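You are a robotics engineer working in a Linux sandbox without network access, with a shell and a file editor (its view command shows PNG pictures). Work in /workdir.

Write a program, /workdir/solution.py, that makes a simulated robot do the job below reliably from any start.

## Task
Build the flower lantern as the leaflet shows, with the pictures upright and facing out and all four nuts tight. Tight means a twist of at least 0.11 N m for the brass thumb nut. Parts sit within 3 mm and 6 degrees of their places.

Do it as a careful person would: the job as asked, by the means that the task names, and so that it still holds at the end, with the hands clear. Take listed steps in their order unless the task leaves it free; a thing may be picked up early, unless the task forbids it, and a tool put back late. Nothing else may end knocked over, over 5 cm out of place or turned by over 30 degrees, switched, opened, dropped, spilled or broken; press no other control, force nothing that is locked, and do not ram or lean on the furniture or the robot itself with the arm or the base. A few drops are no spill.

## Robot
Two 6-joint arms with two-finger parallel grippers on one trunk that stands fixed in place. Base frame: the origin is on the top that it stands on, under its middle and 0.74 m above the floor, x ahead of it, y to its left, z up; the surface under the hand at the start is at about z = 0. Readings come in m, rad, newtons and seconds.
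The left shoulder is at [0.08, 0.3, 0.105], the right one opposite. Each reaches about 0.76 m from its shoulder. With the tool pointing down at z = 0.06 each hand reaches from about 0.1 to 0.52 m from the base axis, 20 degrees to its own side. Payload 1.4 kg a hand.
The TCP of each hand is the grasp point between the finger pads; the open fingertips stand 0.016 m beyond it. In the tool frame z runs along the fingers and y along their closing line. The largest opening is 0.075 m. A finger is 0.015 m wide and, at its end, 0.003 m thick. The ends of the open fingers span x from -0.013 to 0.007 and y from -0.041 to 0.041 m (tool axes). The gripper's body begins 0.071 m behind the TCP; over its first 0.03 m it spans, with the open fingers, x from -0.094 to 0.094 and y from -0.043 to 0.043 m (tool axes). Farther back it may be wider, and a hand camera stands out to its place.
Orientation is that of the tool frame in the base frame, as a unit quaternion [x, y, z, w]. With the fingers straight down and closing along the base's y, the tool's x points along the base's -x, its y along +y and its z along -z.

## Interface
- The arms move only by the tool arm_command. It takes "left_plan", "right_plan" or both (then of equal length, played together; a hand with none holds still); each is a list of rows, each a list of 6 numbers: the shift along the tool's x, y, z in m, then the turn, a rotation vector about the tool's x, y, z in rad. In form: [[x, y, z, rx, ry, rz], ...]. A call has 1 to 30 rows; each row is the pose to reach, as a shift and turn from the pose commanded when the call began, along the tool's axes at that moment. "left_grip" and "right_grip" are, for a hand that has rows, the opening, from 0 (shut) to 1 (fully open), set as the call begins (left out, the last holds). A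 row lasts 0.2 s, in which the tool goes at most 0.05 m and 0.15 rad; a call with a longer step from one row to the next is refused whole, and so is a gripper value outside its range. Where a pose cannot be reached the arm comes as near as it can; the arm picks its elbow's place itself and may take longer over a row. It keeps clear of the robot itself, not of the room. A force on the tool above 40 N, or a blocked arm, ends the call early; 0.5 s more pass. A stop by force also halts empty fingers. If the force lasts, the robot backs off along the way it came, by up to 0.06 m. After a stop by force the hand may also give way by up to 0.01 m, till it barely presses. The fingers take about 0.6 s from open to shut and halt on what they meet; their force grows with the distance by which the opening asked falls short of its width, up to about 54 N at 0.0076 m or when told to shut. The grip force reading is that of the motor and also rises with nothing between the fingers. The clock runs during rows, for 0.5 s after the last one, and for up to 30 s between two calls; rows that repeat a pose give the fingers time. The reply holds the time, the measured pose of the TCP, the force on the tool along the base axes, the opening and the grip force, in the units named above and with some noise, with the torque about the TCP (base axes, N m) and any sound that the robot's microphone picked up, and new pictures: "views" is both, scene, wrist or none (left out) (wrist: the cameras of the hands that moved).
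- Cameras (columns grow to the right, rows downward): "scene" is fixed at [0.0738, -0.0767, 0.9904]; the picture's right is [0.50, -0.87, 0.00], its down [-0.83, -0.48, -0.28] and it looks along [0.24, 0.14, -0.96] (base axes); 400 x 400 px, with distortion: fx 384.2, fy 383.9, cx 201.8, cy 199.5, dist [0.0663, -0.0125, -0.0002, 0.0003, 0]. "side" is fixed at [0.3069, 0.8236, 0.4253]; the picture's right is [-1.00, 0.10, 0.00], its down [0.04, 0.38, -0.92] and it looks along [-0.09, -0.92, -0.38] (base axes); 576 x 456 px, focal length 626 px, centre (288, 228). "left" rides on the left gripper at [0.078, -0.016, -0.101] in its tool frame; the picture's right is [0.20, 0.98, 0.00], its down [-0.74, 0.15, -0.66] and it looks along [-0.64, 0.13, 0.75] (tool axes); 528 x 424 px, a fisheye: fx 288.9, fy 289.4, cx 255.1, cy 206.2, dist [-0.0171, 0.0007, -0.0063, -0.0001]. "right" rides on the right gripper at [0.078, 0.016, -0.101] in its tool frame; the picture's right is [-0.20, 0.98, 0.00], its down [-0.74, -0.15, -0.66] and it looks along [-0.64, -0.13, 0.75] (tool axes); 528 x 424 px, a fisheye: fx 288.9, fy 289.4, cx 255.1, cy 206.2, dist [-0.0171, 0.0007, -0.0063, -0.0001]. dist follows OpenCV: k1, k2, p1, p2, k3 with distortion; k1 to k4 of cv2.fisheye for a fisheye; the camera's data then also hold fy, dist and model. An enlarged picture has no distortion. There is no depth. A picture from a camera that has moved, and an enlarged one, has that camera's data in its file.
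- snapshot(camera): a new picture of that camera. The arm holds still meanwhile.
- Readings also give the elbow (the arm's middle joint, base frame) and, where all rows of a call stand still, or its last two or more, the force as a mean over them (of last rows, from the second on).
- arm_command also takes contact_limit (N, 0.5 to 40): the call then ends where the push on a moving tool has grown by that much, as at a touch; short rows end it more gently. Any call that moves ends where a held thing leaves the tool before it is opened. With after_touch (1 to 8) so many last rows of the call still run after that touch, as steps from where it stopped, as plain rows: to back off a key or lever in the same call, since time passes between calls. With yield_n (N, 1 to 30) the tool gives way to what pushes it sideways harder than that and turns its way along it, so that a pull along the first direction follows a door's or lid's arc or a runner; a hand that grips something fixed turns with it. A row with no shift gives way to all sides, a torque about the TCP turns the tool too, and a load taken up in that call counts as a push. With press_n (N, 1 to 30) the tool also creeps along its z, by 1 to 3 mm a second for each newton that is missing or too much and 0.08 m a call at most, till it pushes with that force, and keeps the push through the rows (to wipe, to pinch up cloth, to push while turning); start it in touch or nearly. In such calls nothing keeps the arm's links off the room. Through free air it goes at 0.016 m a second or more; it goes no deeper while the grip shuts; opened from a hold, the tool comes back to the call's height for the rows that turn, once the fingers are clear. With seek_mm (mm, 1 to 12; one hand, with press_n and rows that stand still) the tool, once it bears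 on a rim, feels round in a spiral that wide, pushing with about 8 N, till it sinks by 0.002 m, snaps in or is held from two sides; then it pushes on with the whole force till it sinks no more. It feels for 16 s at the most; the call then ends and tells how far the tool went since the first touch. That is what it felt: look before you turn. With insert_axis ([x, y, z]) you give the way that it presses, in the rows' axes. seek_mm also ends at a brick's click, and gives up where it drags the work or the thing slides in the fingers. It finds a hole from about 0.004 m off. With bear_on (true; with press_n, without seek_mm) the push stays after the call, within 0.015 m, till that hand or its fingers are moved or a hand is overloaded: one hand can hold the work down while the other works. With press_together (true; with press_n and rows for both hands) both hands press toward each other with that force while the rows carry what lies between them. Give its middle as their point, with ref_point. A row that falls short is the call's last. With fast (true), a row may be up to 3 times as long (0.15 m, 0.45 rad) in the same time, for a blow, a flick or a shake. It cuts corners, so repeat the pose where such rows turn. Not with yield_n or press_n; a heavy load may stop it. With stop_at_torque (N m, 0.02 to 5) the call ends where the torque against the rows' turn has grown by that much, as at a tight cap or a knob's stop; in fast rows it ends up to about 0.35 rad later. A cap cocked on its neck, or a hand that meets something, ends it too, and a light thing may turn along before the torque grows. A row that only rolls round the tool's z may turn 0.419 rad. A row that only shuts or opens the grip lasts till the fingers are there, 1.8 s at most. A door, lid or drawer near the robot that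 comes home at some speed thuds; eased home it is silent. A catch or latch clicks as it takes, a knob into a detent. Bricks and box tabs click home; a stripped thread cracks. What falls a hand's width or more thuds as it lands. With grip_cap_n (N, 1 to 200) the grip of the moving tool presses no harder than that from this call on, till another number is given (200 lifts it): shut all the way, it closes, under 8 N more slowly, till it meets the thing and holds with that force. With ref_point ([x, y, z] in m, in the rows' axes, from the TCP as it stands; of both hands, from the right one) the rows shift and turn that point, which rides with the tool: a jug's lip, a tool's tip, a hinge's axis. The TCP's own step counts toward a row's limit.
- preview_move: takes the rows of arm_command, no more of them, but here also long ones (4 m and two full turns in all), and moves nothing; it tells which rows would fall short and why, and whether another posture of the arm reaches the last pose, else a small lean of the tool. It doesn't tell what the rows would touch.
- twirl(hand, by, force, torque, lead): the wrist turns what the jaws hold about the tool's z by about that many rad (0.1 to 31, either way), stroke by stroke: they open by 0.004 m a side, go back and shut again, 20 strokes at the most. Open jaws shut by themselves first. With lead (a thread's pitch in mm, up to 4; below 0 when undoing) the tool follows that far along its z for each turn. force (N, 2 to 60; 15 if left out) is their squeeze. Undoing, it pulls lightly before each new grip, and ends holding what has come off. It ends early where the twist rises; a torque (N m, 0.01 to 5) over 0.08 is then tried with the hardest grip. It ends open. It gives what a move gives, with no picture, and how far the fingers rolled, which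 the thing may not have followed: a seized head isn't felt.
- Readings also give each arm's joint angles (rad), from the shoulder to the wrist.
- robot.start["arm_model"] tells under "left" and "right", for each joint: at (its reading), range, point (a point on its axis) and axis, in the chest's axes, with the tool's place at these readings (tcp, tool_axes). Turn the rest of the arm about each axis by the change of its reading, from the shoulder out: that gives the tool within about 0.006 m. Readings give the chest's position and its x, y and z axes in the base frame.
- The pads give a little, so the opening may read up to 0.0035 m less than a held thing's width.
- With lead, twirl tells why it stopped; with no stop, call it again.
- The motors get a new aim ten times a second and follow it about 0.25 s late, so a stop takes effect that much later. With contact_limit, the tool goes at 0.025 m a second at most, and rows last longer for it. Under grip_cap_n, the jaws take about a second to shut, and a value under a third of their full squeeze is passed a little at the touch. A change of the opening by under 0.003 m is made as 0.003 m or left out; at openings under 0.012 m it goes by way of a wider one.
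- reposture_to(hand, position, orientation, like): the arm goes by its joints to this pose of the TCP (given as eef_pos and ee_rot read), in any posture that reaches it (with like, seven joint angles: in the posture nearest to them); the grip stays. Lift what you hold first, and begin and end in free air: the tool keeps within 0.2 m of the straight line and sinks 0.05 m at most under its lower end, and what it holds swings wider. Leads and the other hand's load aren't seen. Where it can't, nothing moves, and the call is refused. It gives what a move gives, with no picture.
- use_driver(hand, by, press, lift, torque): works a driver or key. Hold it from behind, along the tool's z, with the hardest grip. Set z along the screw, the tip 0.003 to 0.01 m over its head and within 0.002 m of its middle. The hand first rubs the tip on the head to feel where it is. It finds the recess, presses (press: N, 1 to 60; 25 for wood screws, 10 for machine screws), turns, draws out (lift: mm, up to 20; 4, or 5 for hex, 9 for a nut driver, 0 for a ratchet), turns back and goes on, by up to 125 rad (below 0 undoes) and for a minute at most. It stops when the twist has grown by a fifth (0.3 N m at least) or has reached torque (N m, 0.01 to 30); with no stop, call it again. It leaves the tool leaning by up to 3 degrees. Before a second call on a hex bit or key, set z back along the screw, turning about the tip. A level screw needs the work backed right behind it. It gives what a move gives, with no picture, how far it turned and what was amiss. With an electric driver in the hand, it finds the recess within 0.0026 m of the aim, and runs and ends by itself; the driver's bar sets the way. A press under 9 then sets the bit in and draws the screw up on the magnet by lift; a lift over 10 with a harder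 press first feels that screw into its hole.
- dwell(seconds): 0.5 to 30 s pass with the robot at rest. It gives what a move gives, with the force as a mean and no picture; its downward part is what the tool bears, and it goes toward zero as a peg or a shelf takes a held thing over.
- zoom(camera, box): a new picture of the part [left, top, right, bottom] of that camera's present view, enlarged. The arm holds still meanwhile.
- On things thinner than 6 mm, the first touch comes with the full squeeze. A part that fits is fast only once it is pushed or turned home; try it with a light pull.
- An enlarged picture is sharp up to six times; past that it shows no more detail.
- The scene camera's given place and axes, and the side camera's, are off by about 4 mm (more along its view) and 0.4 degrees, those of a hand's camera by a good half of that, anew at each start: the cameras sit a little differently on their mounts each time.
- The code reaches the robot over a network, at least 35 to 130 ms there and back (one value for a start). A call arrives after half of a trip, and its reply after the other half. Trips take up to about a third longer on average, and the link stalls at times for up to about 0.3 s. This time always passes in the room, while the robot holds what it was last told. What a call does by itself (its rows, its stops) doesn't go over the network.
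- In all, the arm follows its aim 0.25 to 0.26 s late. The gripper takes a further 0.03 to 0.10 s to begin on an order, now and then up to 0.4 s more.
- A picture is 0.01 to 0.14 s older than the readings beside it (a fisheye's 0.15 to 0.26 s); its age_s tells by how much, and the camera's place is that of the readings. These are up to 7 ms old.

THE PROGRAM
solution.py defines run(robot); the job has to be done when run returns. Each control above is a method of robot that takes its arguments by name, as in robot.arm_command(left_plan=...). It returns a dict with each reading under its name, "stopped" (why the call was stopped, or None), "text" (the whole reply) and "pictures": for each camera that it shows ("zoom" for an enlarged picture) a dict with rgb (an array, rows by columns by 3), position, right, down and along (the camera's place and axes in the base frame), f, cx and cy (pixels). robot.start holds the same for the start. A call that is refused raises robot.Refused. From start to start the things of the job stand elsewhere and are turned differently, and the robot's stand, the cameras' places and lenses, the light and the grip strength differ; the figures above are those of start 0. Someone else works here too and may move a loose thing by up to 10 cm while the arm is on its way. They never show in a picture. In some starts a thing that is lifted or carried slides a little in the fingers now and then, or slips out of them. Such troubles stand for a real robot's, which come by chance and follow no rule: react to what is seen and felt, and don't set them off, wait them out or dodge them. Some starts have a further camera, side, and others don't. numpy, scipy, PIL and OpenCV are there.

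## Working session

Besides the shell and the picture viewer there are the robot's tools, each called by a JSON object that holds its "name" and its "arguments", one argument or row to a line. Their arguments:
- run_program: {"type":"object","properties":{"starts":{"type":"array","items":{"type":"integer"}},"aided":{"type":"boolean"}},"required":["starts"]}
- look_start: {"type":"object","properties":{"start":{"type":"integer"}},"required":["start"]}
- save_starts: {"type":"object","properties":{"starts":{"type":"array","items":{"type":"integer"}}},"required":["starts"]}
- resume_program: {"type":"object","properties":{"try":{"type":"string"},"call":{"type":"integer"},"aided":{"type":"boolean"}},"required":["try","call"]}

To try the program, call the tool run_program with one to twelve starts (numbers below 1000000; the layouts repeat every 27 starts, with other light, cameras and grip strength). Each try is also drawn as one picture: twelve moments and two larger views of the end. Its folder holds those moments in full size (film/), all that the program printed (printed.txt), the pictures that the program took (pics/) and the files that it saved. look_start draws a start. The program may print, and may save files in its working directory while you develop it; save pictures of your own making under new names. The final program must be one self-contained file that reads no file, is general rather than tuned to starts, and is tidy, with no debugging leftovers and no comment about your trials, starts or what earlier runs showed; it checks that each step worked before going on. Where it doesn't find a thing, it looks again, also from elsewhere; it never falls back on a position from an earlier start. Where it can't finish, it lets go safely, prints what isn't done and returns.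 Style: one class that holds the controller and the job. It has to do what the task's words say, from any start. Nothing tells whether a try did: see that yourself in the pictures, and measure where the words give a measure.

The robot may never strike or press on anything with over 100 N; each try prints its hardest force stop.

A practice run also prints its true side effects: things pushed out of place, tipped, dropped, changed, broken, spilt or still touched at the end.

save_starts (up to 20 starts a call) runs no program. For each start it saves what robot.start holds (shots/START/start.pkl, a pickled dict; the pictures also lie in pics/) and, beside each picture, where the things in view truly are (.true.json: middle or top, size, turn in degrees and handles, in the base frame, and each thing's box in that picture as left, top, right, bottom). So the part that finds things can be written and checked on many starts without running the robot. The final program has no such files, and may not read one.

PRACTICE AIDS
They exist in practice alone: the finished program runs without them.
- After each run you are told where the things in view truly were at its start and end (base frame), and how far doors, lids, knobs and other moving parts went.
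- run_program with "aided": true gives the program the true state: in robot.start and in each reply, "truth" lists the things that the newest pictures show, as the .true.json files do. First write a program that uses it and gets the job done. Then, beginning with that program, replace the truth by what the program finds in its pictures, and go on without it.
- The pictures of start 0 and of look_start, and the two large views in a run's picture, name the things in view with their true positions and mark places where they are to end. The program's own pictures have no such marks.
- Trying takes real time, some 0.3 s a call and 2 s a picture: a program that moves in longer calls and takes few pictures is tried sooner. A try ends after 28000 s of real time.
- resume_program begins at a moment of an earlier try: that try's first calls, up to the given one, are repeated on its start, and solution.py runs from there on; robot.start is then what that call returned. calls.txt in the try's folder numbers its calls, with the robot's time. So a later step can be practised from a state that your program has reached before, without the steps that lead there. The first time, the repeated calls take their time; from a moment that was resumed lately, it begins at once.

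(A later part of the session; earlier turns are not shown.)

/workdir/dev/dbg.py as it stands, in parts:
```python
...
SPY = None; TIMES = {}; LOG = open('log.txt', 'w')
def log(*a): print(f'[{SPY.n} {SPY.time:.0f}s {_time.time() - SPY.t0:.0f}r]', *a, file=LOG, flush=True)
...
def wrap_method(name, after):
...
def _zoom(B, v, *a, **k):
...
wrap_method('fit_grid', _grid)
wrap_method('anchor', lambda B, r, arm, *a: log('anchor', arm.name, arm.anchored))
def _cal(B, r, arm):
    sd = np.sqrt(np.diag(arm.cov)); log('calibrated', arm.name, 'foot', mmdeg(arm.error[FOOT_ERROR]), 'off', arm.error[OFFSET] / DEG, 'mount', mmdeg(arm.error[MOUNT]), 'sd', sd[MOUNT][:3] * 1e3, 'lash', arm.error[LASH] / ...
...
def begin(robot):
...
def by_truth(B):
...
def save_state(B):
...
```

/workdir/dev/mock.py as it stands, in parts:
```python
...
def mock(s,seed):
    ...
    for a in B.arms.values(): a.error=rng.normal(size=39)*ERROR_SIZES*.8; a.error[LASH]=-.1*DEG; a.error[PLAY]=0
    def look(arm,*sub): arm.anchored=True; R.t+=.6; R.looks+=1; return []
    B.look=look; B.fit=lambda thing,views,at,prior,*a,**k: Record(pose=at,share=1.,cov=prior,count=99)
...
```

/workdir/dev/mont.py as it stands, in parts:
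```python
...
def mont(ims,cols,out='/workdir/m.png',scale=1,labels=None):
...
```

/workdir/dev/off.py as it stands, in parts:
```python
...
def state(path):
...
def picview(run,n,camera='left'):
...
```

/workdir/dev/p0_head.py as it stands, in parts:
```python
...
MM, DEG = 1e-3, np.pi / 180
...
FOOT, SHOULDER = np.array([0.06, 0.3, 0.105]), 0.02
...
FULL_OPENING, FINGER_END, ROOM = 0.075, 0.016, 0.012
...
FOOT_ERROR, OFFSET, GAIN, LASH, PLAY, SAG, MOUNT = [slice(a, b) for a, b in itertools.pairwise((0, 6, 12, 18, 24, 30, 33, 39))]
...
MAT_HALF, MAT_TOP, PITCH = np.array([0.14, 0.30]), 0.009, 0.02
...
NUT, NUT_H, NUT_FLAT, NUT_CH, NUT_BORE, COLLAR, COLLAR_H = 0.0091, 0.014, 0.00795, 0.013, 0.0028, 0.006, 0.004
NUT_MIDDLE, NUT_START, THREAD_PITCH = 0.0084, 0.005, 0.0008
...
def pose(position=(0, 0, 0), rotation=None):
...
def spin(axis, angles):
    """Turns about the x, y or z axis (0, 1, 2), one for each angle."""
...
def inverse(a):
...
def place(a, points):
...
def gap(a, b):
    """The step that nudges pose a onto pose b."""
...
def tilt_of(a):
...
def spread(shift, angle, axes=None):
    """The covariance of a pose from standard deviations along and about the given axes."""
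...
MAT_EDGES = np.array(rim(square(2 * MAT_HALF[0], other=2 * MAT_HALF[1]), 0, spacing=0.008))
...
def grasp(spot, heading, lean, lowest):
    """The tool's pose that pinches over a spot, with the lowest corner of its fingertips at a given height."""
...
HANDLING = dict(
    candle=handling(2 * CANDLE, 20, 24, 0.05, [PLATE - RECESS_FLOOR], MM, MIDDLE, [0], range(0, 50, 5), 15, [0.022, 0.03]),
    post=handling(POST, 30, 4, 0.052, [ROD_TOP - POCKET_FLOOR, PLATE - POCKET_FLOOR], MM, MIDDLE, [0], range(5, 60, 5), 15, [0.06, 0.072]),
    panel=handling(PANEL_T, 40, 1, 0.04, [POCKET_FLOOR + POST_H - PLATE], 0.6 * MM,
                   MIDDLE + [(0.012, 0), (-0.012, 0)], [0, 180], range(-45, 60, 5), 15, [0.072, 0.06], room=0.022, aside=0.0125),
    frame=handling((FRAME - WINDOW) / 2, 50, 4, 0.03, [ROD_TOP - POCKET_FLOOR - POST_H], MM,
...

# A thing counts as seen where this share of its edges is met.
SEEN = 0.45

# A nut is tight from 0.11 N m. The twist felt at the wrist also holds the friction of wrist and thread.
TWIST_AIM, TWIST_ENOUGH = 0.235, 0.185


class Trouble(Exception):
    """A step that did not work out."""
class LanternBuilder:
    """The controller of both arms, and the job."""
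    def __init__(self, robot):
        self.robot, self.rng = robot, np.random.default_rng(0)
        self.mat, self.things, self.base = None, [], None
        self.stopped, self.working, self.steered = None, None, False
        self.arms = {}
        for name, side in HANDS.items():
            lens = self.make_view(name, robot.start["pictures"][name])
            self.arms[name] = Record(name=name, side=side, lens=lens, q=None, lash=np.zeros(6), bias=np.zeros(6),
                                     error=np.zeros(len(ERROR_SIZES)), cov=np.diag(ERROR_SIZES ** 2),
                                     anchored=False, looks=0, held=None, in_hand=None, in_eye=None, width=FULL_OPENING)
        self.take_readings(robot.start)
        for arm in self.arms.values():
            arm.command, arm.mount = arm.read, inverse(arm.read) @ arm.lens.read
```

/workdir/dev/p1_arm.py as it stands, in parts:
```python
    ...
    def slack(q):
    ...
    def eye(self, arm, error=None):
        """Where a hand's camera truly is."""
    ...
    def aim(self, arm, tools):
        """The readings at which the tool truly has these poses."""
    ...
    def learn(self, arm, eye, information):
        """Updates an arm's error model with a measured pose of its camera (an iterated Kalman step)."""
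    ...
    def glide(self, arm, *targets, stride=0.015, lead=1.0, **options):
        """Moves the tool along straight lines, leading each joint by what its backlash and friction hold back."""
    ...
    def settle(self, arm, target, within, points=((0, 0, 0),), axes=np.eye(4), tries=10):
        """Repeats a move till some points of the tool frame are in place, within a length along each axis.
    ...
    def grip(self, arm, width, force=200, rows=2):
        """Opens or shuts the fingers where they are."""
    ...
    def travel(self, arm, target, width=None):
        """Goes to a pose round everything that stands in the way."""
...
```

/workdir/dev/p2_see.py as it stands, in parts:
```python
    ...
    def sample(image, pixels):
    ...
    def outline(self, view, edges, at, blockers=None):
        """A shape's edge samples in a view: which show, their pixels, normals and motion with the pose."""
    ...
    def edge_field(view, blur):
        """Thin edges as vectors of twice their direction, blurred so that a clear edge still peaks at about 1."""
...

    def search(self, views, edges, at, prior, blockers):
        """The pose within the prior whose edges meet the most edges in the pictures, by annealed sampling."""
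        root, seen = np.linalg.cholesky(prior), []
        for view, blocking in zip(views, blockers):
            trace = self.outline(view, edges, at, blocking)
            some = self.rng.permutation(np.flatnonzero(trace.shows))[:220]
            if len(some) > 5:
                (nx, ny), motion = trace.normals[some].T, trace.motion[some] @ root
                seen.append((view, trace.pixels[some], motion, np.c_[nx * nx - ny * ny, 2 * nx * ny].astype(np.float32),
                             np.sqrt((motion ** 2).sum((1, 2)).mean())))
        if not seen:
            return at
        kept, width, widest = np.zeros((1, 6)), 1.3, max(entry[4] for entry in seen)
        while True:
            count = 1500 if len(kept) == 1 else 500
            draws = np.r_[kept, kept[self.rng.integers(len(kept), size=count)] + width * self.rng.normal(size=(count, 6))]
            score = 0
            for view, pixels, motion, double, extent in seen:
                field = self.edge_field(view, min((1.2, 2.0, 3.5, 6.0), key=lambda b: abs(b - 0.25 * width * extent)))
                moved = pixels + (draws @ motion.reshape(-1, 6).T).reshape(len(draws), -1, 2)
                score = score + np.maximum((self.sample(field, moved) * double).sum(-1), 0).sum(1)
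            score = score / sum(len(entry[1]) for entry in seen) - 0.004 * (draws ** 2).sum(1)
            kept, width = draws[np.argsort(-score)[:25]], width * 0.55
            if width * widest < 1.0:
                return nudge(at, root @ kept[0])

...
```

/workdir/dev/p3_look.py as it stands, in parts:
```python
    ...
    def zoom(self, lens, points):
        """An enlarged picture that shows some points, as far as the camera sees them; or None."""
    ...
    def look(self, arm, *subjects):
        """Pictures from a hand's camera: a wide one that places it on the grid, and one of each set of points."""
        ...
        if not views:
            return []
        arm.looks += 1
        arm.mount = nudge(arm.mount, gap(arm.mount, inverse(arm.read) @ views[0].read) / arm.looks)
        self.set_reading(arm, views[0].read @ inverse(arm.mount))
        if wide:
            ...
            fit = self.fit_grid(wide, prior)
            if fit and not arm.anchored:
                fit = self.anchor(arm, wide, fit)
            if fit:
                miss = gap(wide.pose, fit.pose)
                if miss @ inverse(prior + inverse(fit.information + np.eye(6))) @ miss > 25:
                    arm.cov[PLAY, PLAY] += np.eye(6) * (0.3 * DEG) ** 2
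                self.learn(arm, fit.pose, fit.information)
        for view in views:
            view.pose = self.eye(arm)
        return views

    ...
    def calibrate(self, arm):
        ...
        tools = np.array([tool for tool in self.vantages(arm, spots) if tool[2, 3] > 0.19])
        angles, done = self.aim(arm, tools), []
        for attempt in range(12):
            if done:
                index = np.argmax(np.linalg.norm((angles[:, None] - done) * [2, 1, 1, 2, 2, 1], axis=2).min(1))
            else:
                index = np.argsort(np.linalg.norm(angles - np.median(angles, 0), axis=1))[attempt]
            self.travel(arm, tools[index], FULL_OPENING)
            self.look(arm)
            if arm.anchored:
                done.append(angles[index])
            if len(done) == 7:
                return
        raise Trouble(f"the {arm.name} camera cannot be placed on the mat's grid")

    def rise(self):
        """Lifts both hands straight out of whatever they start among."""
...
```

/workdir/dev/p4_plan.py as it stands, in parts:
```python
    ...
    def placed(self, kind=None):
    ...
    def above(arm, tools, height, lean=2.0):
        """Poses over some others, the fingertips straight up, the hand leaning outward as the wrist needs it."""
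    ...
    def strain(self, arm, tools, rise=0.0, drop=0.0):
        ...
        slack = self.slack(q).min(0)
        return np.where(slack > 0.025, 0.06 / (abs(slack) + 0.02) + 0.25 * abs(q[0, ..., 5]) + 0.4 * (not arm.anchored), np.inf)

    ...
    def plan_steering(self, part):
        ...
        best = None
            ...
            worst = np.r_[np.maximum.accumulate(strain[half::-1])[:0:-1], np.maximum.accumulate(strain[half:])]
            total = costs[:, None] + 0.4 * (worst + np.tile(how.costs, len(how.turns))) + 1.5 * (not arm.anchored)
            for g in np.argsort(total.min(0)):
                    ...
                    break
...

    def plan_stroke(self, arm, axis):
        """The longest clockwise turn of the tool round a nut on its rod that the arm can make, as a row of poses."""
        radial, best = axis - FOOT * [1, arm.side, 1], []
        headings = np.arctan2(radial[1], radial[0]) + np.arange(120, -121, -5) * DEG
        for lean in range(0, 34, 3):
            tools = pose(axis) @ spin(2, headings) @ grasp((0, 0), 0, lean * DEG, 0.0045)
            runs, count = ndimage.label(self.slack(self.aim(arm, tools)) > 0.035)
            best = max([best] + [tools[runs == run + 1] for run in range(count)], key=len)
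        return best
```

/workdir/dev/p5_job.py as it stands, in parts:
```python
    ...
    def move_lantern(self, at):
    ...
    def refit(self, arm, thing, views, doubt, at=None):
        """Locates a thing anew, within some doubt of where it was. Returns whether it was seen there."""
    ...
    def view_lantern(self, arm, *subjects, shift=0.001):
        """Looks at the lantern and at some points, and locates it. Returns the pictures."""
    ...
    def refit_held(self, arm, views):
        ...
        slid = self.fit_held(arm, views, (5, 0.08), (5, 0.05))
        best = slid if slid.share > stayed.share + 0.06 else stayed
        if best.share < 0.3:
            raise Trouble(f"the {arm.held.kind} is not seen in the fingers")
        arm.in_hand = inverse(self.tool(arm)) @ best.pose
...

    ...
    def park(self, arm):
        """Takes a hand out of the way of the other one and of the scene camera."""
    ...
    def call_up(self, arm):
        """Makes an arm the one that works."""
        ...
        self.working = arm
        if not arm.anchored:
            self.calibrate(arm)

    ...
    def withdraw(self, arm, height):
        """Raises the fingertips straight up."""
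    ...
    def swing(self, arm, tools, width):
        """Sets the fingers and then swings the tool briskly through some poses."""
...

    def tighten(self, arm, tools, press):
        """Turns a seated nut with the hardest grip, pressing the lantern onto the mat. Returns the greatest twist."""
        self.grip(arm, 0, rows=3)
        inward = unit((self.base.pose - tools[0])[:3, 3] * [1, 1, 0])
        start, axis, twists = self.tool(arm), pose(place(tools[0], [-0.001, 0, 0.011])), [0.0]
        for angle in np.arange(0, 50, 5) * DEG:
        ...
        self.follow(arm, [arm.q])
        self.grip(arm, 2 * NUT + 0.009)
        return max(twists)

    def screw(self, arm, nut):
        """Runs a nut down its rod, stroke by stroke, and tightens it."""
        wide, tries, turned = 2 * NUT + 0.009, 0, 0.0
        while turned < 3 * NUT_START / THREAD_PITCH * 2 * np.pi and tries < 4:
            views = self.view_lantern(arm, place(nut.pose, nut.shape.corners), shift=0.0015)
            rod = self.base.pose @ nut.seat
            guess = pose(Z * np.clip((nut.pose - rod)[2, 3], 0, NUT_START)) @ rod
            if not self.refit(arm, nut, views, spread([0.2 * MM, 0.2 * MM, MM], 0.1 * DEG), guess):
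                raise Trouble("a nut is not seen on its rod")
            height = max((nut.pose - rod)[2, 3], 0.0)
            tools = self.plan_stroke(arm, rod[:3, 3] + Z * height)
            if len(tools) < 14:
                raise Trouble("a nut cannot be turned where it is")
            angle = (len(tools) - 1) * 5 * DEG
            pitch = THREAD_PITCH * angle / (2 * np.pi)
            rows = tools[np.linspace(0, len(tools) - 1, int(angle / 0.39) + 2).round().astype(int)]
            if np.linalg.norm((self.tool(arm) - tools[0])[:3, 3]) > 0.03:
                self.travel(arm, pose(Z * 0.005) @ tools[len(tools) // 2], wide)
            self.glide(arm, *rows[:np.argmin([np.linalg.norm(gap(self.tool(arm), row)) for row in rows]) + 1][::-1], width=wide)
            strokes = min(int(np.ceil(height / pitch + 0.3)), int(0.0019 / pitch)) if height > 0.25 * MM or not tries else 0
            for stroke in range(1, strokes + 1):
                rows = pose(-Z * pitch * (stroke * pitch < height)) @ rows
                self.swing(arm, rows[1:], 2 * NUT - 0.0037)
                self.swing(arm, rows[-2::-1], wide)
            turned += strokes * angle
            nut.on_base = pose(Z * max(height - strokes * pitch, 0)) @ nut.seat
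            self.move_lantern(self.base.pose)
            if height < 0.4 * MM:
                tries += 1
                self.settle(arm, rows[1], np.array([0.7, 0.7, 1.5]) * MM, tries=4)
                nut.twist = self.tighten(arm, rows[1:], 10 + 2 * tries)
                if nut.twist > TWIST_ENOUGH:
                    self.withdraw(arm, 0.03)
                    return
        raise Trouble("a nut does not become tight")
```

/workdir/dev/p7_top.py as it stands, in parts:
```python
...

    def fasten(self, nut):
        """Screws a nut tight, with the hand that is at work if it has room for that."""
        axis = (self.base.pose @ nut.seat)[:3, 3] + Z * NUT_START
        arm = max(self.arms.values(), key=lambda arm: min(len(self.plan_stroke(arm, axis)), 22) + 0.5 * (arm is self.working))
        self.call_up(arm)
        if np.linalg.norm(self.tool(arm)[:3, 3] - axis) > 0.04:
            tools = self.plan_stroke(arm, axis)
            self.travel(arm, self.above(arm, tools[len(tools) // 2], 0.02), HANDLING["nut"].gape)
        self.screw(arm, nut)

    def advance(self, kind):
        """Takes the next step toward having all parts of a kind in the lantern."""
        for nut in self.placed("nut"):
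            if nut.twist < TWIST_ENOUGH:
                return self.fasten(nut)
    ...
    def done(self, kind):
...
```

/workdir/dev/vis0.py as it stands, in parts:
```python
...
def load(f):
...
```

```bash
cd /workdir/dev; cat > t17.py <<'EOF'
from off import *
for run in sys.argv[1:]:
    L=[l.split() for l in open(f'/workdir/runs/{run}/calls.txt') if l.split()[0].isdigit()]
    z=[int(l[0]) for l in L if l[-1]=='zoom']; out=[]
    for n in z:
        if n+1 in z and n-1 not in z:
            g=gap(picview(run,n).read,picview(run,n+1).read); d=np.linalg.norm(g[:3])*1e3; a=np.linalg.norm(g[3:])/DEG
            if d>.35 or a>.12: out.append(f'{n}:{d:.1f}mm/{a:.2f}')
    print(run,len(z),' '.join(out))
EOF
python3 t17.py 024_start2 024_start8 024_start18; python3 - <<'EOF'
import json,glob
fs=sorted(glob.glob('/workdir/runs/024_start2/pics/*_zoom.json'),key=lambda f:int(f.split('/')[-1].split('_')[0]))
for f in fs[-6:]: print(f[-14:],open(f).read())
EOF
```

```text
024_start2 210 
024_start8 225 232:0.4mm/0.05
024_start18 235 345:0.4mm/0.06 472:0.4mm/0.07
/679_zoom.json {"position": [0.269, -0.0135, 0.2312], "right": [-0.3743, 0.9232, 0.0872], "down": [0.417, 0.0836, 0.905], "along": [0.8282, 0.3752, -0.4163], "f": 314.1, "cx": 241.4, "cy": 347.1, "age_s": 0.223}
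/680_zoom.json {"position": [0.269, -0.0135, 0.2312], "right": [-0.3743, 0.9232, 0.0872], "down": [0.417, 0.0836, 0.905], "along": [0.8282, 0.3752, -0.4163], "f": 1677.2, "cx": 244.2, "cy": 458.6, "age_s": 0.206}
/695_zoom.json {"position": [0.414, -0.089, 0.2076], "right": [-0.9646, -0.2627, 0.0193], "down": [-0.0515, 0.2599, 0.9643], "along": [-0.2584, 0.9292, -0.2643], "f": 315.2, "cx": 262.2, "cy": 345.0, "age_s": 0.201}
/696_zoom.json {"position": [0.4139, -0.0889, 0.2077], "right": [-0.9646, -0.2627, 0.0192], "down": [-0.0515, 0.2598, 0.9643], "along": [-0.2583, 0.9293, -0.2642], "f": 1674.8, "cx": 269.9, "cy": 480.2, "age_s": 0.224}
/708_zoom.json {"position": [0.4273, -0.0851, 0.2037], "right": [-0.9385, -0.3451, -0.0108], "down": [-0.0998, 0.2411, 0.9653], "along": [-0.3305, 0.907, -0.2607], "f": 312.9, "cx": 229.1, "cy": 348.5, "age_s": 0.227}
/709_zoom.json {"position": [0.4273, -0.0851, 0.2038], "right": [-0.9385, -0.3451, -0.0109], "down": [-0.0999, 0.241, 0.9654], "along": [-0.3305, 0.9071, -0.2606], "f": 1662.7, "cx": 179.6, "cy": 505.7, "age_s": 0.216}
```

```bash
cd /workdir/dev; cat > t17.py <<'EOF'
from off import *
for run in sys.argv[1:]:
    L=[l.split() for l in open(f'/workdir/runs/{run}/calls.txt') if l.split()[0].isdigit()]
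    z=[int(l[0]) for l in L if l[-1]=='zoom']; out=[]; ds=[]
    for n in z:
        if n+1 in z and n-1 not in z:
            a,b=picview(run,n),picview(run,n+1)
            k=b.f[0]/a.f[0]; M=np.array([[k,0,b.c[0]-k*a.c[0]],[0,k,b.c[1]-k*a.c[1]]])
            ga=a.rgb.sum(-1); gb=cv2.GaussianBlur(b.rgb.sum(-1),(0,0),k*.8)
            w=cv2.warpAffine(gb,M,tuple(a.size),flags=cv2.INTER_LINEAR|cv2.WARP_INVERSE_MAP,borderValue=-1)
            m=cv2.erode((w>0).astype(np.uint8),np.ones((5,5)),borderValue=0)
            if m.sum()<2000: continue
            try: _,W=cv2.findTransformECC(ga,w,np.eye(2,3,dtype=np.float32),cv2.MOTION_TRANSLATION,(3,50,1e-4),m,1)
            except Exception: continue
            d=W[:,2]; ds.append(d)
            if np.linalg.norm(d)>.6: out.append(f'{n}:{d}')
    print(run,len(ds),np.median(ds,0),' '.join(out))
EOF
python3 t17.py 024_start2 024_start8 024_start18
```

```text
024_start2 93 [-0.14 -0.16] 640:[ 0.37 -4.31]
024_start8 105 [-0.14 -0.16] 
024_start18 103 [-0.14 -0.14] 
```

```bash
cd /workdir/dev; cat > t18.py <<'EOF'
from off import *
for st in ('024_start2/state654','024_start8/state'+sys.argv[1],'024_start18/state'+sys.argv[2],'023_start3/state733'):
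    B=state(st)
    for nut in B.placed('nut'):
        arm=max(B.arms.values(),key=lambda a: len(B.plan_stroke(a,nut.pose[:3,3]))); T=B.plan_stroke(arm,nut.pose[:3,3]); ang=(len(T)-1)*5*DEG
        rows=T[np.linspace(0,len(T)-1,int(ang/.39)+2).round().astype(int)]; q=B.aim(arm,rows)
        print(st[:11],arm.name[0],nut.pose[:2,3],round(ang/DEG),round(180-tilt_of(T[0])/DEG),len(rows)-1,abs(np.diff(q,axis=0)).max(0), 'len',np.abs(np.diff(B.aim(arm,T),axis=0)*[2.5,2.5,2,1.5,1.5,1]).max(1).sum().round(1))
EOF
ls ../runs/024_start8/*.pkl ../runs/024_start18/*.pkl | sed 's/.*state//' | paste -sd' '; python3 t18.py $(ls ../runs/024_start8/state*.pkl | sed 's/.*state//;s/.pkl//' | sort -n | tail -1) $(ls ../runs/024_start18/state*.pkl | sed 's/.*state//;s/.pkl//' | sort -n | tail -1); for s in 8 18; do grep "fit frame placed" ../runs/024_start$s/log.txt | awk '{print $1,$7,$8,$9}' | tr -d '[]m' | awk '{d=sqrt($2*$2+$3*$3); if (d>0.7) printf "%s:%.1f ", $1, d} END {print ""}'; done; grep -h "not settled\|lag inf" ../runs/024*/log.txt | wc -l; grep -h "lag" ../runs/024*/log.txt | awk '{printf "%s ", $5}'
```

```text
126.pkl 155.pkl 185.pkl 217.pkl 246.pkl 259.pkl 289.pkl 318.pkl 346.pkl 372.pkl 426.pkl 443.pkl 459.pkl 484.pkl 49.pkl 539.pkl 566.pkl 6.pkl 628.pkl 667.pkl 738.pkl 759.pkl 96.pkl 104.pkl 155.pkl 189.pkl 219.pkl 233.pkl 263.pkl 296.pkl 309.pkl 344.pkl 366.pkl 390.pkl 437.pkl 44.pkl 460.pkl 522.pkl 543.pkl 590.pkl 6.pkl 621.pkl 681.pkl 70.pkl 706.pkl
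024_start2/ l [0.3  0.06] 240 3 11 [0.04 0.05 0.07 0.01 0.02 0.43] len 4.0
024_start2/ l [0.34 0.14] 240 3 11 [0.04 0.05 0.06 0.01 0.02 0.43] len 4.0
024_start2/ r [0.38 0.02] 145 33 7 [0.07 0.2  0.32 0.34 0.28 0.43] len 3.2
024_start8/ r [ 0.41 -0.23] 155 21 7 [0.03 0.07 0.1  0.16 0.17 0.46] len 2.8
024_start8/ r [ 0.34 -0.28] 235 0 11 [0.06 0.07 0.08 0.01 0.   0.43] len 3.8
024_start8/ r [ 0.36 -0.16] 180 3 9 [0.03 0.04 0.05 0.01 0.02 0.34] len 2.9
024_start8/ r [ 0.28 -0.21] 240 0 11 [0.06 0.07 0.06 0.01 0.   0.42] len 3.9
024_start18 l [0.4  0.12] 145 33 7 [0.08 0.15 0.22 0.28 0.28 0.43] len 2.8
024_start18 l [0.34 0.19] 155 9 7 [0.02 0.   0.   0.05 0.07 0.42] len 2.6
024_start18 l [0.27 0.13] 165 3 8 [0.05 0.04 0.04 0.01 0.02 0.39] len 2.7
024_start18 l [0.33 0.06] 145 24 7 [0.04 0.09 0.13 0.18 0.19 0.44] len 2.7
023_start3/ l [0.33 0.06] 150 24 7 [0.03 0.09 0.13 0.18 0.16 0.47] len 2.8
023_start3/ l [0.26 0.12] 240 0 11 [0.06 0.07 0.07 0.01 0.   0.43] len 3.9
023_start3/ l [0.32 0.19] 215 3 10 [0.04 0.05 0.05 0.02 0.02 0.42] len 3.5
366:1.1 366:0.9 419:0.7 563:0.9 
346:1.0 346:0.7 400:0.8 413:0.9 481:0.7 499:1.1 512:0.9 644:1.1 714:1.7 759:0.7 
0
2.3 -0.3 0.2 0.1 0.3 -0.5 0.4 -1.6 1.3 -1.0 0.8 0.2 0.7 -0.2 -0.2 0.5 0.4 -0.9 1.4 1.1 1.2 5.0 1.0 -0.5 6.0 4.5 5.1 1.7 -3.3 4.0 -0.4 0.8 0.5 -1.4 -0.4 -0.9 0.2 1.5 2.6 -1.3 2.2 -0.4 1.9 -1.3 0.6 -2.5 1.3 0.9 0.8 5.5 2.0 -0.1 0.0 5.1 0.4 0.2 0.0 4.6 4.5 -0.4 5.5 -2.0 0.5 0.4 1.1 0.3 0.5 1.5 -0.2 -0.2 5.6 -0.3 0.5 -0.2 4.5 4.3 -0.6 -0.2 -0.0 -0.5 -0.1 -0.2 -0.2 -0.2 0.1 -0.3 0.4 0.2 1.0 1.4 1.3 5.3 1.5 0.5 
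```

```bash
cd /workdir/runs; for s in 2 8 18 20; do grep -v "grid\|fit \|STATE\|TRUE" 024_start$s/log.txt | awk '/INSTALL/{k=$6; printf "\n%s:", k} /lag/{printf " lag%s", $5} /HELD/{s=$0; sub(/.*T\[/,"",s); sub(/\].*/,"",s); gsub(/ +/,",",s); printf " [%s]", s}' | grep "lag[3-9]"; done; echo; grep -h "HELD" 024_start*/log.txt | python3 -c "
import sys,re,numpy as np
A=[];T=[]
for l in sys.stdin:
    v=[np.array(x.split(),float) for x in re.findall(r'\[([-0-9. ]+)\]',l[l.index('HELD'):])]
    if len(v)>2: T.append(v[2])
    if abs(v[0]).max()>1.2: print(l.strip()[:130])
T=np.array(T); print(len(T),T.mean(0),T.std(0),abs(T).max(0))"
```

```text
candle: [,0.4,0.4,0.8] [,0.1,0.4,0.7] lag6.0 [,0.,-0.7,1.1] lag4.5 [,0.2,-0.4,1.2] lag5.1 [,0.1,0.2,0.6] lag1.7 [-0.2,-0.5,0.8]
post: [,0.2,-0.9,-0.1] lag-3.3 [,0.3,-0.5,-0.1] lag4.0 [-0.3,-0.2,0.4] lag-0.4 [,0.5,-0.5,-0.,]
post: [-0.3,-0.1,0.1] lag5.6 [-0.4,-0.2,-0.2] lag-0.3 [,0.2,-0.1,-0.4] lag0.5 [,0.4,-0.3,-0.3]
post: [,0.3,-0.2,-0.2] lag-0.2 [-0.1,0.6,0.,] lag4.5 [-0.5,0.2,-0.4] lag4.3 [,0.2,0.,0.1] lag-0.6 [,0.4,0.3,0.2]
nut: [-0.3,0.1,-0.1] lag5.3 [,0.2,-0.5,0.3] lag1.5 [,0.5,0.1,-0.2]
nut: [,0.1,-0.2,0.1] lag5.0 [-0.1,-0.4,-0.5] lag1.0 [,0.4,0.1,-0.3]
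candle: [,0.3,0.2,0.9] [-0.2,0.3,0.5] lag5.5 [,0.3,-0.2,0.7] lag2.0 [-0.2,0.1,0.8]
post: [-0.,-0.,0.1] lag5.1 [-0.2,0.2,0.5] lag0.4 [,0.1,0.1,0.5] lag0.2 [-0.6,0.1,0.4]
post: [-0.2,-0.3,0.5] lag0.0 [-0.7,0.,-0.1] lag4.6 [-0.6,0.4,-0.4] lag4.5 [-0.4,-0.4,-0.2] lag-0.4 [-0.2,-0.3,-0.,]
post: [,0.1,-0.1,0.5] lag5.5 [-0.2,-0.7,-0.2] lag-2.0 [-0.2,0.,0.,] lag0.5 [-0.5,-0.3,0.6]

[138 169s 268r]    HELD [ 2.29  0.11  0.74]mm [-0.05  0.94  0.01]deg T[-0.9  0.4  0.5] tilt 1.2/1
[147 179s 289r]    HELD [ 2.23  0.21  1.22]mm [-0.08  0.8   0.03]deg T[-1.1  0.   0.2] tilt 0.2/0
[151 183s 299r]    HELD [ 2.59  0.18  1.17]mm [-0.06  0.96  0.02]deg T[-1.3  0.1  0.5] tilt 0.1/0
[302 360s 602r]    HELD [ 2.43  0.    6.32]mm [-0.   -0.27  0.  ]deg T[ 0.1 -0.3 -0.7] tilt 0.6/1
[305 363s 608r]    HELD [ 2.35  0.05  6.35]mm [-0.01 -0.32  0.01]deg T[ 0.3 -0.3 -0.5] tilt 0.2/0
[314 374s 637r]    HELD [ 2.43  0.04  6.26]mm [-0.   -0.25  0.  ]deg T[-0.1 -0.1 -0.7] tilt 0.2/0
[47 60s 67r]    HELD [ 0.73  0.1  -1.33]mm [-0.01  2.09  0.  ]deg T[ 0.  -0.7  1.1] tilt 0.5/2
[54 66s 78r]    HELD [ 0.65  0.13 -1.4 ]mm [-0.01  2.01  0.01]deg T[ 0.2 -0.4  1.2] tilt 0.2/2
[60 71s 87r]    HELD [ 0.68  0.15 -1.5 ]mm [-0.01  2.07  0.01]deg T[ 0.1  0.2  0.6] tilt 0.3/2
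[68 77s 99r]    HELD [ 0.56  0.13 -1.5 ]mm [-0.    2.02  0.  ]deg T[-0.2 -0.5  0.8] tilt 0.1/2
[97 108s 156r]    HELD [ 0.94  0.08  2.13]mm [-0.02  0.    0.02]deg T[ 0.3 -0.5 -0.1] tilt 0.0/0
[105 114s 177r]    HELD [ 1.01  0.12  1.94]mm [-0.04  0.08  0.03]deg T[-0.3 -0.2  0.4] tilt 0.1/0
[109 118s 188r]    HELD [ 0.77  0.11  2.19]mm [-0.03 -0.08  0.02]deg T[ 0.5 -0.5 -0. ] tilt 0.1/0
[33 48s 53r]    HELD [ 1.27  0.07 -0.64]mm [ 0.01  2.78 -0.01]deg T[ 0.3  0.2  0.9] tilt 2.7/1
[56 75s 99r]    HELD [ 1.33  0.04  0.89]mm [ 0.    0.29 -0.  ]deg T[-0.3  0.2  0.3] tilt 0.2/0
[63 83s 120r]    HELD [ 1.35  0.05  0.53]mm [-0.    0.35 -0.01]deg T[ 0.  -0.4  0.4] tilt 0.1/0
[696 952s 1782r]    HELD [ 3.02 -0.02 -0.75]mm [ 0.01  6.99 -0.01]deg T[ 1.3  0.1 -0.4] tilt 7.1/8
[702 958s 1792r]    HELD [ 3.11 -0.03 -0.69]mm [ 0.01  7.07 -0.01]deg T[ 0.9  0.5 -0. ] tilt 0.2/1
150 [ 0.09666667 -0.09533333  0.02066667] [0.4739081  0.34454543 0.53669317] [1.3 0.9 2.2]
```

```bash
cd /workdir/dev; cat > ed.py <<'EOF'
def sub(f, a, b, n=1):
    s = open('/workdir/dev/' + f).read(); assert s.count(a) >= 1, (f, a); open('/workdir/dev/' + f, 'w').write(s.replace(a, b, n))
def method(f, name, text):
    "replaces a method of the class"
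    import re
    s = open('/workdir/dev/' + f).read(); m = re.search(r'^(    @staticmethod\n)?    def ' + name + r'\(.*?(?=^    def |^    @|^    # ---|^\S|\Z)', s, re.S | re.M)
    tail = '\n' if m.end() < len(s) and text else ''
    open('/workdir/dev/' + f, 'w').write(s[:m.start()] + (text.strip('\n') + '\n' if text else '') + tail + s[m.end():])
EOF
python3 - <<'EOF'
from ed import *
sub('p3_look.py', '''            if fit and not arm.anchored:
                fit = self.anchor(arm, wide, fit)
            if fit:
                miss = gap(wide.pose, fit.pose)
                if miss @ inverse(prior + inverse(fit.information + np.eye(6))) @ miss > 25:
                    arm.cov[PLAY, PLAY] += np.eye(6) * (0.3 * DEG) ** 2
                self.learn(arm, fit.pose, fit.information)
''', '''            if fit:
                self.anchor(arm, wide, fit, prior)
''')
method('p3_look.py', 'anchor', '''
    def anchor(self, arm, view, fit, prior):
        """Settles which lines of the grid a camera sees, and learns from that where it is.

        Where the arm's model leaves a doubt, the edges of the mat and of the things on it decide.
        """
        def met(at):
            view.pose = at
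            return sum(self.agreement(view, edges, where) for edges, where in
                       [(MAT_EDGES, self.mat)] + [(thing.shape.edges, thing.pose) for thing in self.things])

        poses = [pose(self.mat[:3, :2] @ cells * PITCH) @ fit.pose for cells in itertools.product(range(-2, 3), repeat=2)]
        steps = np.array([gap(view.pose, at) for at in poses])
        misses = (steps @ inverse(prior + inverse(fit.information + np.eye(6))) * steps).sum(1)
        best, second = np.argsort(misses)[:2]
        if misses[second] < 4 * misses[best] + 60:
            scores = [met(at) for at in poses]
            second, best = np.argsort(scores)[-2:]
            if scores[best] < 1.2 * scores[second] + 20:
                return
        if misses[best] > 25:
            arm.cov[PLAY, PLAY] += np.eye(6) * (0.3 * DEG) ** 2
        self.learn(arm, poses[best], fit.information)
        arm.anchors += 1
''')
sub('p2_see.py', '''    def search(self''', '''    def agreement(self, view, edges, at):
        """How many of a shape's edge samples lie on edges of the picture, beyond what chance would give."""
        trace = self.outline(view, edges, at)
        if not trace.shows.any():
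            return 0.0
        nx, ny = trace.normals[trace.shows].T
        field = self.sample(self.edge_field(view, 2.0), trace.pixels[trace.shows])[0]
        return np.sum(np.maximum((field * np.c_[nx * nx - ny * ny, 2 * nx * ny]).sum(1), 0) - 0.1)

    def search(self''')
sub('p0_head.py', 'anchored=False, looks=0', 'anchors=0, looks=0')
sub('p3_look.py', '''            self.look(arm)
            if arm.anchored:
                done.append(angles[index])
            if len(done) == 7:
                return
''', '''            self.look(arm)
            tried.append(angles[index])
            if arm.anchors >= ANCHORS:
                return
''')
sub('p3_look.py', '''        angles, done = self.aim(arm, tools), []
        for attempt in range(12):
            if done:
                index = np.argmax(np.linalg.norm((angles[:, None] - done) * [2, 1, 1, 2, 2, 1], axis=2).min(1))
''', '''        angles, tried = self.aim(arm, tools), []
        for attempt in range(2 * ANCHORS):
            if arm.anchors and tried:
                index = np.argmax(np.linalg.norm((angles[:, None] - tried) * [2, 1, 1, 2, 2, 1], axis=2).min(1))
''')
sub('p0_head.py', '''# A thing counts as seen where this share of its edges is met.
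SEEN = 0.45
''', '''# A thing counts as seen where this share of its edges is met; an arm is known after so many views of the grid.
SEEN, ANCHORS = 0.45, 7
''')
sub('p4_plan.py', '0.4 * (not arm.anchored)', '0.4 * (not arm.anchors)')
sub('p4_plan.py', '1.5 * (not arm.anchored)', '1.5 * (not arm.anchors)')
sub('p5_job.py', 'if not arm.anchored:', 'if arm.anchors < ANCHORS:')
sub('mock.py', 'arm.anchored=True', 'arm.anchors+=1')
sub('dbg.py', "wrap_method('anchor', lambda B, r, arm, *a: log('anchor', arm.name, arm.anchored))\n", "")
sub('dbg.py', "def _cal(", '''def _anch(old=LanternBuilder.anchor):
    def new(B, arm, view, fit, prior):
        n, eye = arm.anchors, view.pose; old(B, arm, view, fit, prior)
        if view.pose is not eye: log('anchor by edges', arm.name, arm.anchors > n, (B.eye(arm) - eye)[:3, 3] * 1e3)
    LanternBuilder.anchor = new
_anch()
def _cal(''')
sub('p5_job.py', '''        best = slid if slid.share > stayed.share + 0.06 else stayed
        if best.share < 0.3:
''', '''        best = slid if slid.share > stayed.share + 0.06 and slid.count > 30 else stayed
        if best.share < 0.3 and best.count > 30:
''')
method('p4_plan.py', 'plan_stroke', '''
    def plan_stroke(self, arm, axis):
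        """The clockwise turn of the tool round a nut on its rod that runs it down the fastest; or None.

        Its rows are spaced so that no joint moves fast enough to take the fingers off the nut's axis.
        """
        radial, best = axis - FOOT * [1, arm.side, 1], None
        headings = np.arctan2(radial[1], radial[0]) + np.arange(120, -121, -2.5) * DEG
        for lean in range(0, 34, 3):
            tools = pose(axis) @ spin(2, headings) @ grasp((0, 0), 0, lean * DEG, 0.0045)
            q = self.aim(arm, tools)
            lengths = (abs(np.gradient(q, axis=0)) / STROKE_STEPS).max(1)
            runs, count = ndimage.label((self.slack(q) > 0.035) & (lengths < 0.3))
            for inside in (np.flatnonzero(runs == run + 1) for run in range(count)):
                angle, reached = headings[inside[0]] - headings[inside[-1]], np.cumsum(lengths[inside])
                pace = angle / (reached[-1] + 6)
                if angle > 60 * DEG and (not best or pace > best.pace):
                    rows = np.searchsorted(reached, np.linspace(reached[0], reached[-1], int(reached[-1]) + 2))
                    best = Record(arm=arm, pace=pace, angle=angle, tools=tools[inside[rows]])
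        return best
''')
sub('p0_head.py', '''TWIST_AIM, TWIST_ENOUGH = 0.235, 0.185
''', '''TWIST_AIM, TWIST_ENOUGH = 0.235, 0.185
STROKE_STEPS = np.array([0.075, 0.075, 0.1, 0.14, 0.14, 0.39])
''')
method('p5_job.py', 'screw', '''
    def screw(self, arm, nut):
        """Runs a nut down its rod, stroke by stroke, and tightens it."""
        wide, tries, turned = 2 * NUT + ROOM, 0, 0.0
        while turned < 3 * NUT_START / THREAD_PITCH * 2 * np.pi and tries < 4:
            views = self.view_lantern(arm, place(nut.pose, nut.shape.corners), shift=0.0015)
            rod = self.base.pose @ nut.seat
            guess = pose(Z * np.clip((nut.pose - rod)[2, 3], 0, NUT_START)) @ rod
            if not self.refit(arm, nut, views, spread([0.2 * MM, 0.2 * MM, MM], 0.1 * DEG), guess):
                raise Trouble("a nut is not seen on its rod")
            height = max((nut.pose - rod)[2, 3], 0.0)
            stroke = self.plan_stroke(arm, rod[:3, 3] + Z * height)
            if not stroke:
                raise Trouble("a nut cannot be turned where it is")
            rows, pitch = stroke.tools, THREAD_PITCH * stroke.angle / (2 * np.pi)
            self.glide(arm, *rows[:np.argmin([np.linalg.norm(gap(self.tool(arm), row)) for row in rows]) + 1][::-1], width=wide)
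            left = height
            for _ in range(min(int(np.ceil(height / pitch + 0.3)), 3) if height > 0.25 * MM or not tries else 0):
                rows = pose(-Z * pitch * (left > pitch)) @ rows
                self.swing(arm, rows[1:], 2 * NUT - 0.0037)
                if arm.opening < arm.width + 0.7 * MM:
                    raise Trouble("a nut has left the fingers")
                self.swing(arm, rows[-2::-1], wide)
                left, turned = max(left - pitch, 0), turned + stroke.angle
            nut.on_base = pose(Z * left) @ nut.seat
            self.move_lantern(self.base.pose)
            if height < 0.4 * MM:
                tries += 1
                self.settle(arm, rows[1], np.array([0.7, 0.7, 1.5]) * MM, tries=4)
                nut.twist = self.tighten(arm, rows[1], 10 + 2 * tries)
                if nut.twist > TWIST_ENOUGH:
                    self.withdraw(arm, 0.03)
                    return
        raise Trouble("a nut does not become tight")
''')
sub('p5_job.py', 'def tighten(self, arm, tools, press):', 'def tighten(self, arm, tool, press):')
sub('p5_job.py', '(self.base.pose - tools[0])', '(self.base.pose - tool)')
sub('p5_job.py', 'pose(place(tools[0], [-0.001', 'pose(place(tool, [-0.001')
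sub('p5_job.py', 'self.grip(arm, 2 * NUT + 0.009)', 'self.grip(arm, 2 * NUT + ROOM)')
method('p7_top.py', 'fasten', '''
    def fasten(self, nut):
        """Screws a nut tight, with the hand that is at work if that does it about as well as the other."""
        axis = (self.base.pose @ nut.seat)[:3, 3] + Z * NUT_START
        strokes = [stroke for arm in self.arms.values() if (stroke := self.plan_stroke(arm, axis))]
        if not strokes:
            raise Trouble("a nut cannot be turned where it is")
        stroke = max(strokes, key=lambda stroke: stroke.pace * (1.5 if stroke.arm is self.working else 1))
        arm, tool = stroke.arm, stroke.tools[len(stroke.tools) // 2]
        self.call_up(arm)
        if np.linalg.norm((self.tool(arm) - tool)[:3, 3]) > 0.02:
            self.travel(arm, self.above(arm, tool, 0.02), HANDLING["nut"].gape)
        self.screw(arm, nut)
''')
EOF
cat > t18.py <<'EOF'
from off import *
for st in ('024_start2/state654','024_start8/state706','024_start18/state759','023_start3/state733'):
    B=state(st)
    for nut in B.placed('nut'):
        for arm in B.arms.values():
            s=B.plan_stroke(arm,nut.pose[:3,3])
            if s: print(st[:11],arm.name[0],nut.pose[:2,3],round(s.angle/DEG),round(180-tilt_of(s.tools[0])/DEG),len(s.tools)-1,abs(np.diff(B.aim(arm,s.tools),axis=0)).max(0),round(s.pace,3))
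EOF
python3 t18.py; grep -n "arm_command" ../runs/024_start2/calls.txt | sed -n 1p; cat > x8.py <<'EOF'
def run(robot):
    B = begin(robot); by_truth(B); B.rise()
    for a in B.arms.values(): B.park(a)
    out = {}
    for cam in ('scene', 'side'):
        try: r = robot.snapshot(camera=cam)
        except robot.Refused: continue
        out[cam] = r['pictures'][cam]; out[cam + '_truth'] = r['truth']
    tiles = []
    for x in (0, 125, 250):
        for y in (0, 125, 250): tiles.append(robot.zoom(camera='scene', box=[x, y, x + 150, y + 150])['pictures']['zoom'])
    out['tiles'] = tiles; out['start'] = robot.start; out['last'] = SPY.last
    _pickle.dump(out, open('survey.pkl', 'wb')); save_state(B)
EOF
./mk.sh x8.py
```

```text
024_start2/ l [0.3  0.06] 240 3 11 [0.04 0.05 0.06 0.01 0.02 0.4 ] 0.256
024_start2/ r [0.3  0.06] 135 18 7 [0.01 0.06 0.1  0.13 0.13 0.39] 0.185
024_start2/ l [0.34 0.14] 240 3 11 [0.04 0.04 0.05 0.01 0.02 0.4 ] 0.256
024_start2/ l [0.38 0.02] 120 18 6 [0.01 0.06 0.1  0.13 0.12 0.39] 0.179
024_start2/ r [0.38 0.02] 115 18 6 [0.01 0.06 0.11 0.12 0.12 0.39] 0.167
024_start8/ r [ 0.41 -0.23] 155 15 8 [0.   0.03 0.05 0.1  0.09 0.36] 0.207
024_start8/ r [ 0.34 -0.28] 237 0 11 [0.05 0.06 0.07 0.01 0.   0.38] 0.259
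024_start8/ r [ 0.36 -0.16] 185 3 8 [0.04 0.05 0.06 0.01 0.02 0.41] 0.233
024_start8/ r [ 0.28 -0.21] 240 0 11 [0.06 0.06 0.06 0.01 0.   0.38] 0.261
024_start18 l [0.4  0.12] 128 18 6 [0.01 0.05 0.08 0.13 0.12 0.41] 0.187
024_start18 l [0.34 0.19] 158 9 7 [0.02 0.   0.   0.06 0.07 0.41] 0.213
024_start18 l [0.27 0.13] 170 6 8 [0.03 0.02 0.02 0.04 0.04 0.38] 0.223
024_start18 r [0.27 0.13] 85 24 6 [0.02 0.06 0.11 0.11 0.13 0.3 ] 0.126
024_start18 l [0.33 0.06] 140 18 7 [0.01 0.05 0.07 0.12 0.13 0.39] 0.196
024_start18 r [0.33 0.06] 95 18 5 [0.01 0.05 0.09 0.1  0.12 0.39] 0.154
023_start3/ l [0.33 0.06] 148 18 7 [0.01 0.06 0.08 0.14 0.12 0.41] 0.2
023_start3/ r [0.33 0.06] 105 21 7 [0.02 0.06 0.1  0.1  0.12 0.35] 0.152
023_start3/ l [0.26 0.12] 240 0 11 [0.05 0.06 0.07 0.01 0.   0.39] 0.26
023_start3/ r [0.26 0.12] 90 21 6 [0.02 0.06 0.1  0.1  0.11 0.31] 0.138
023_start3/ l [0.32 0.19] 218 3 10 [0.04 0.04 0.05 0.02 0.02 0.39] 0.248
2:2 2.0 s arm_command
```

```bash
cd /workdir/dev; python3 - <<'EOF'
from off import *
ims=[];L=[]
for s in [0,1,5,8,9,10,13,16,17,20,22,24,25,26,27]:
    d=pickle.load(open(f'/workdir/shots/{s}/start.pkl','rb')); p=d['pictures']['scene']; ims.append(np.array(p['rgb'])[...,::-1].copy()); L.append(str(s)); print(s,np.array(p['position']),round(p['f']),p['rgb'].shape[:2],end='; ')
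mont(ims,5,scale=.8,labels=L)
EOF
```

```text
0 [ 0.07 -0.08  0.99] 384 (400, 400); 1 [0.3  0.51 0.85] 408 (400, 400); 5 [ 0.08 -0.23  0.95] 445 (400, 400); 8 [ 0.28 -0.27  1.11] 413 (400, 400); 9 [-0.12 -0.25  1.39] 486 (400, 400); 10 [ 0.05 -0.02  1.07] 388 (400, 400); 13 [ 0.14 -0.93  0.71] 399 (400, 400); 16 [-0.22 -0.84  0.71] 475 (400, 400); 17 [ 0.08 -0.22  0.96] 385 (400, 400); 20 [ 0.02 -0.08  0.94] 392 (400, 400); 22 [ 0.47 -0.4   1.37] 529 (400, 400); 24 [0.25 0.12 1.02] 451 (400, 400); 25 [ 0.03 -0.05  0.99] 418 (400, 400); 26 [-0.1  -0.26  1.41] 482 (400, 400); 27 [ 0.02 -0.01  0.98] 443 (400, 400); 
```

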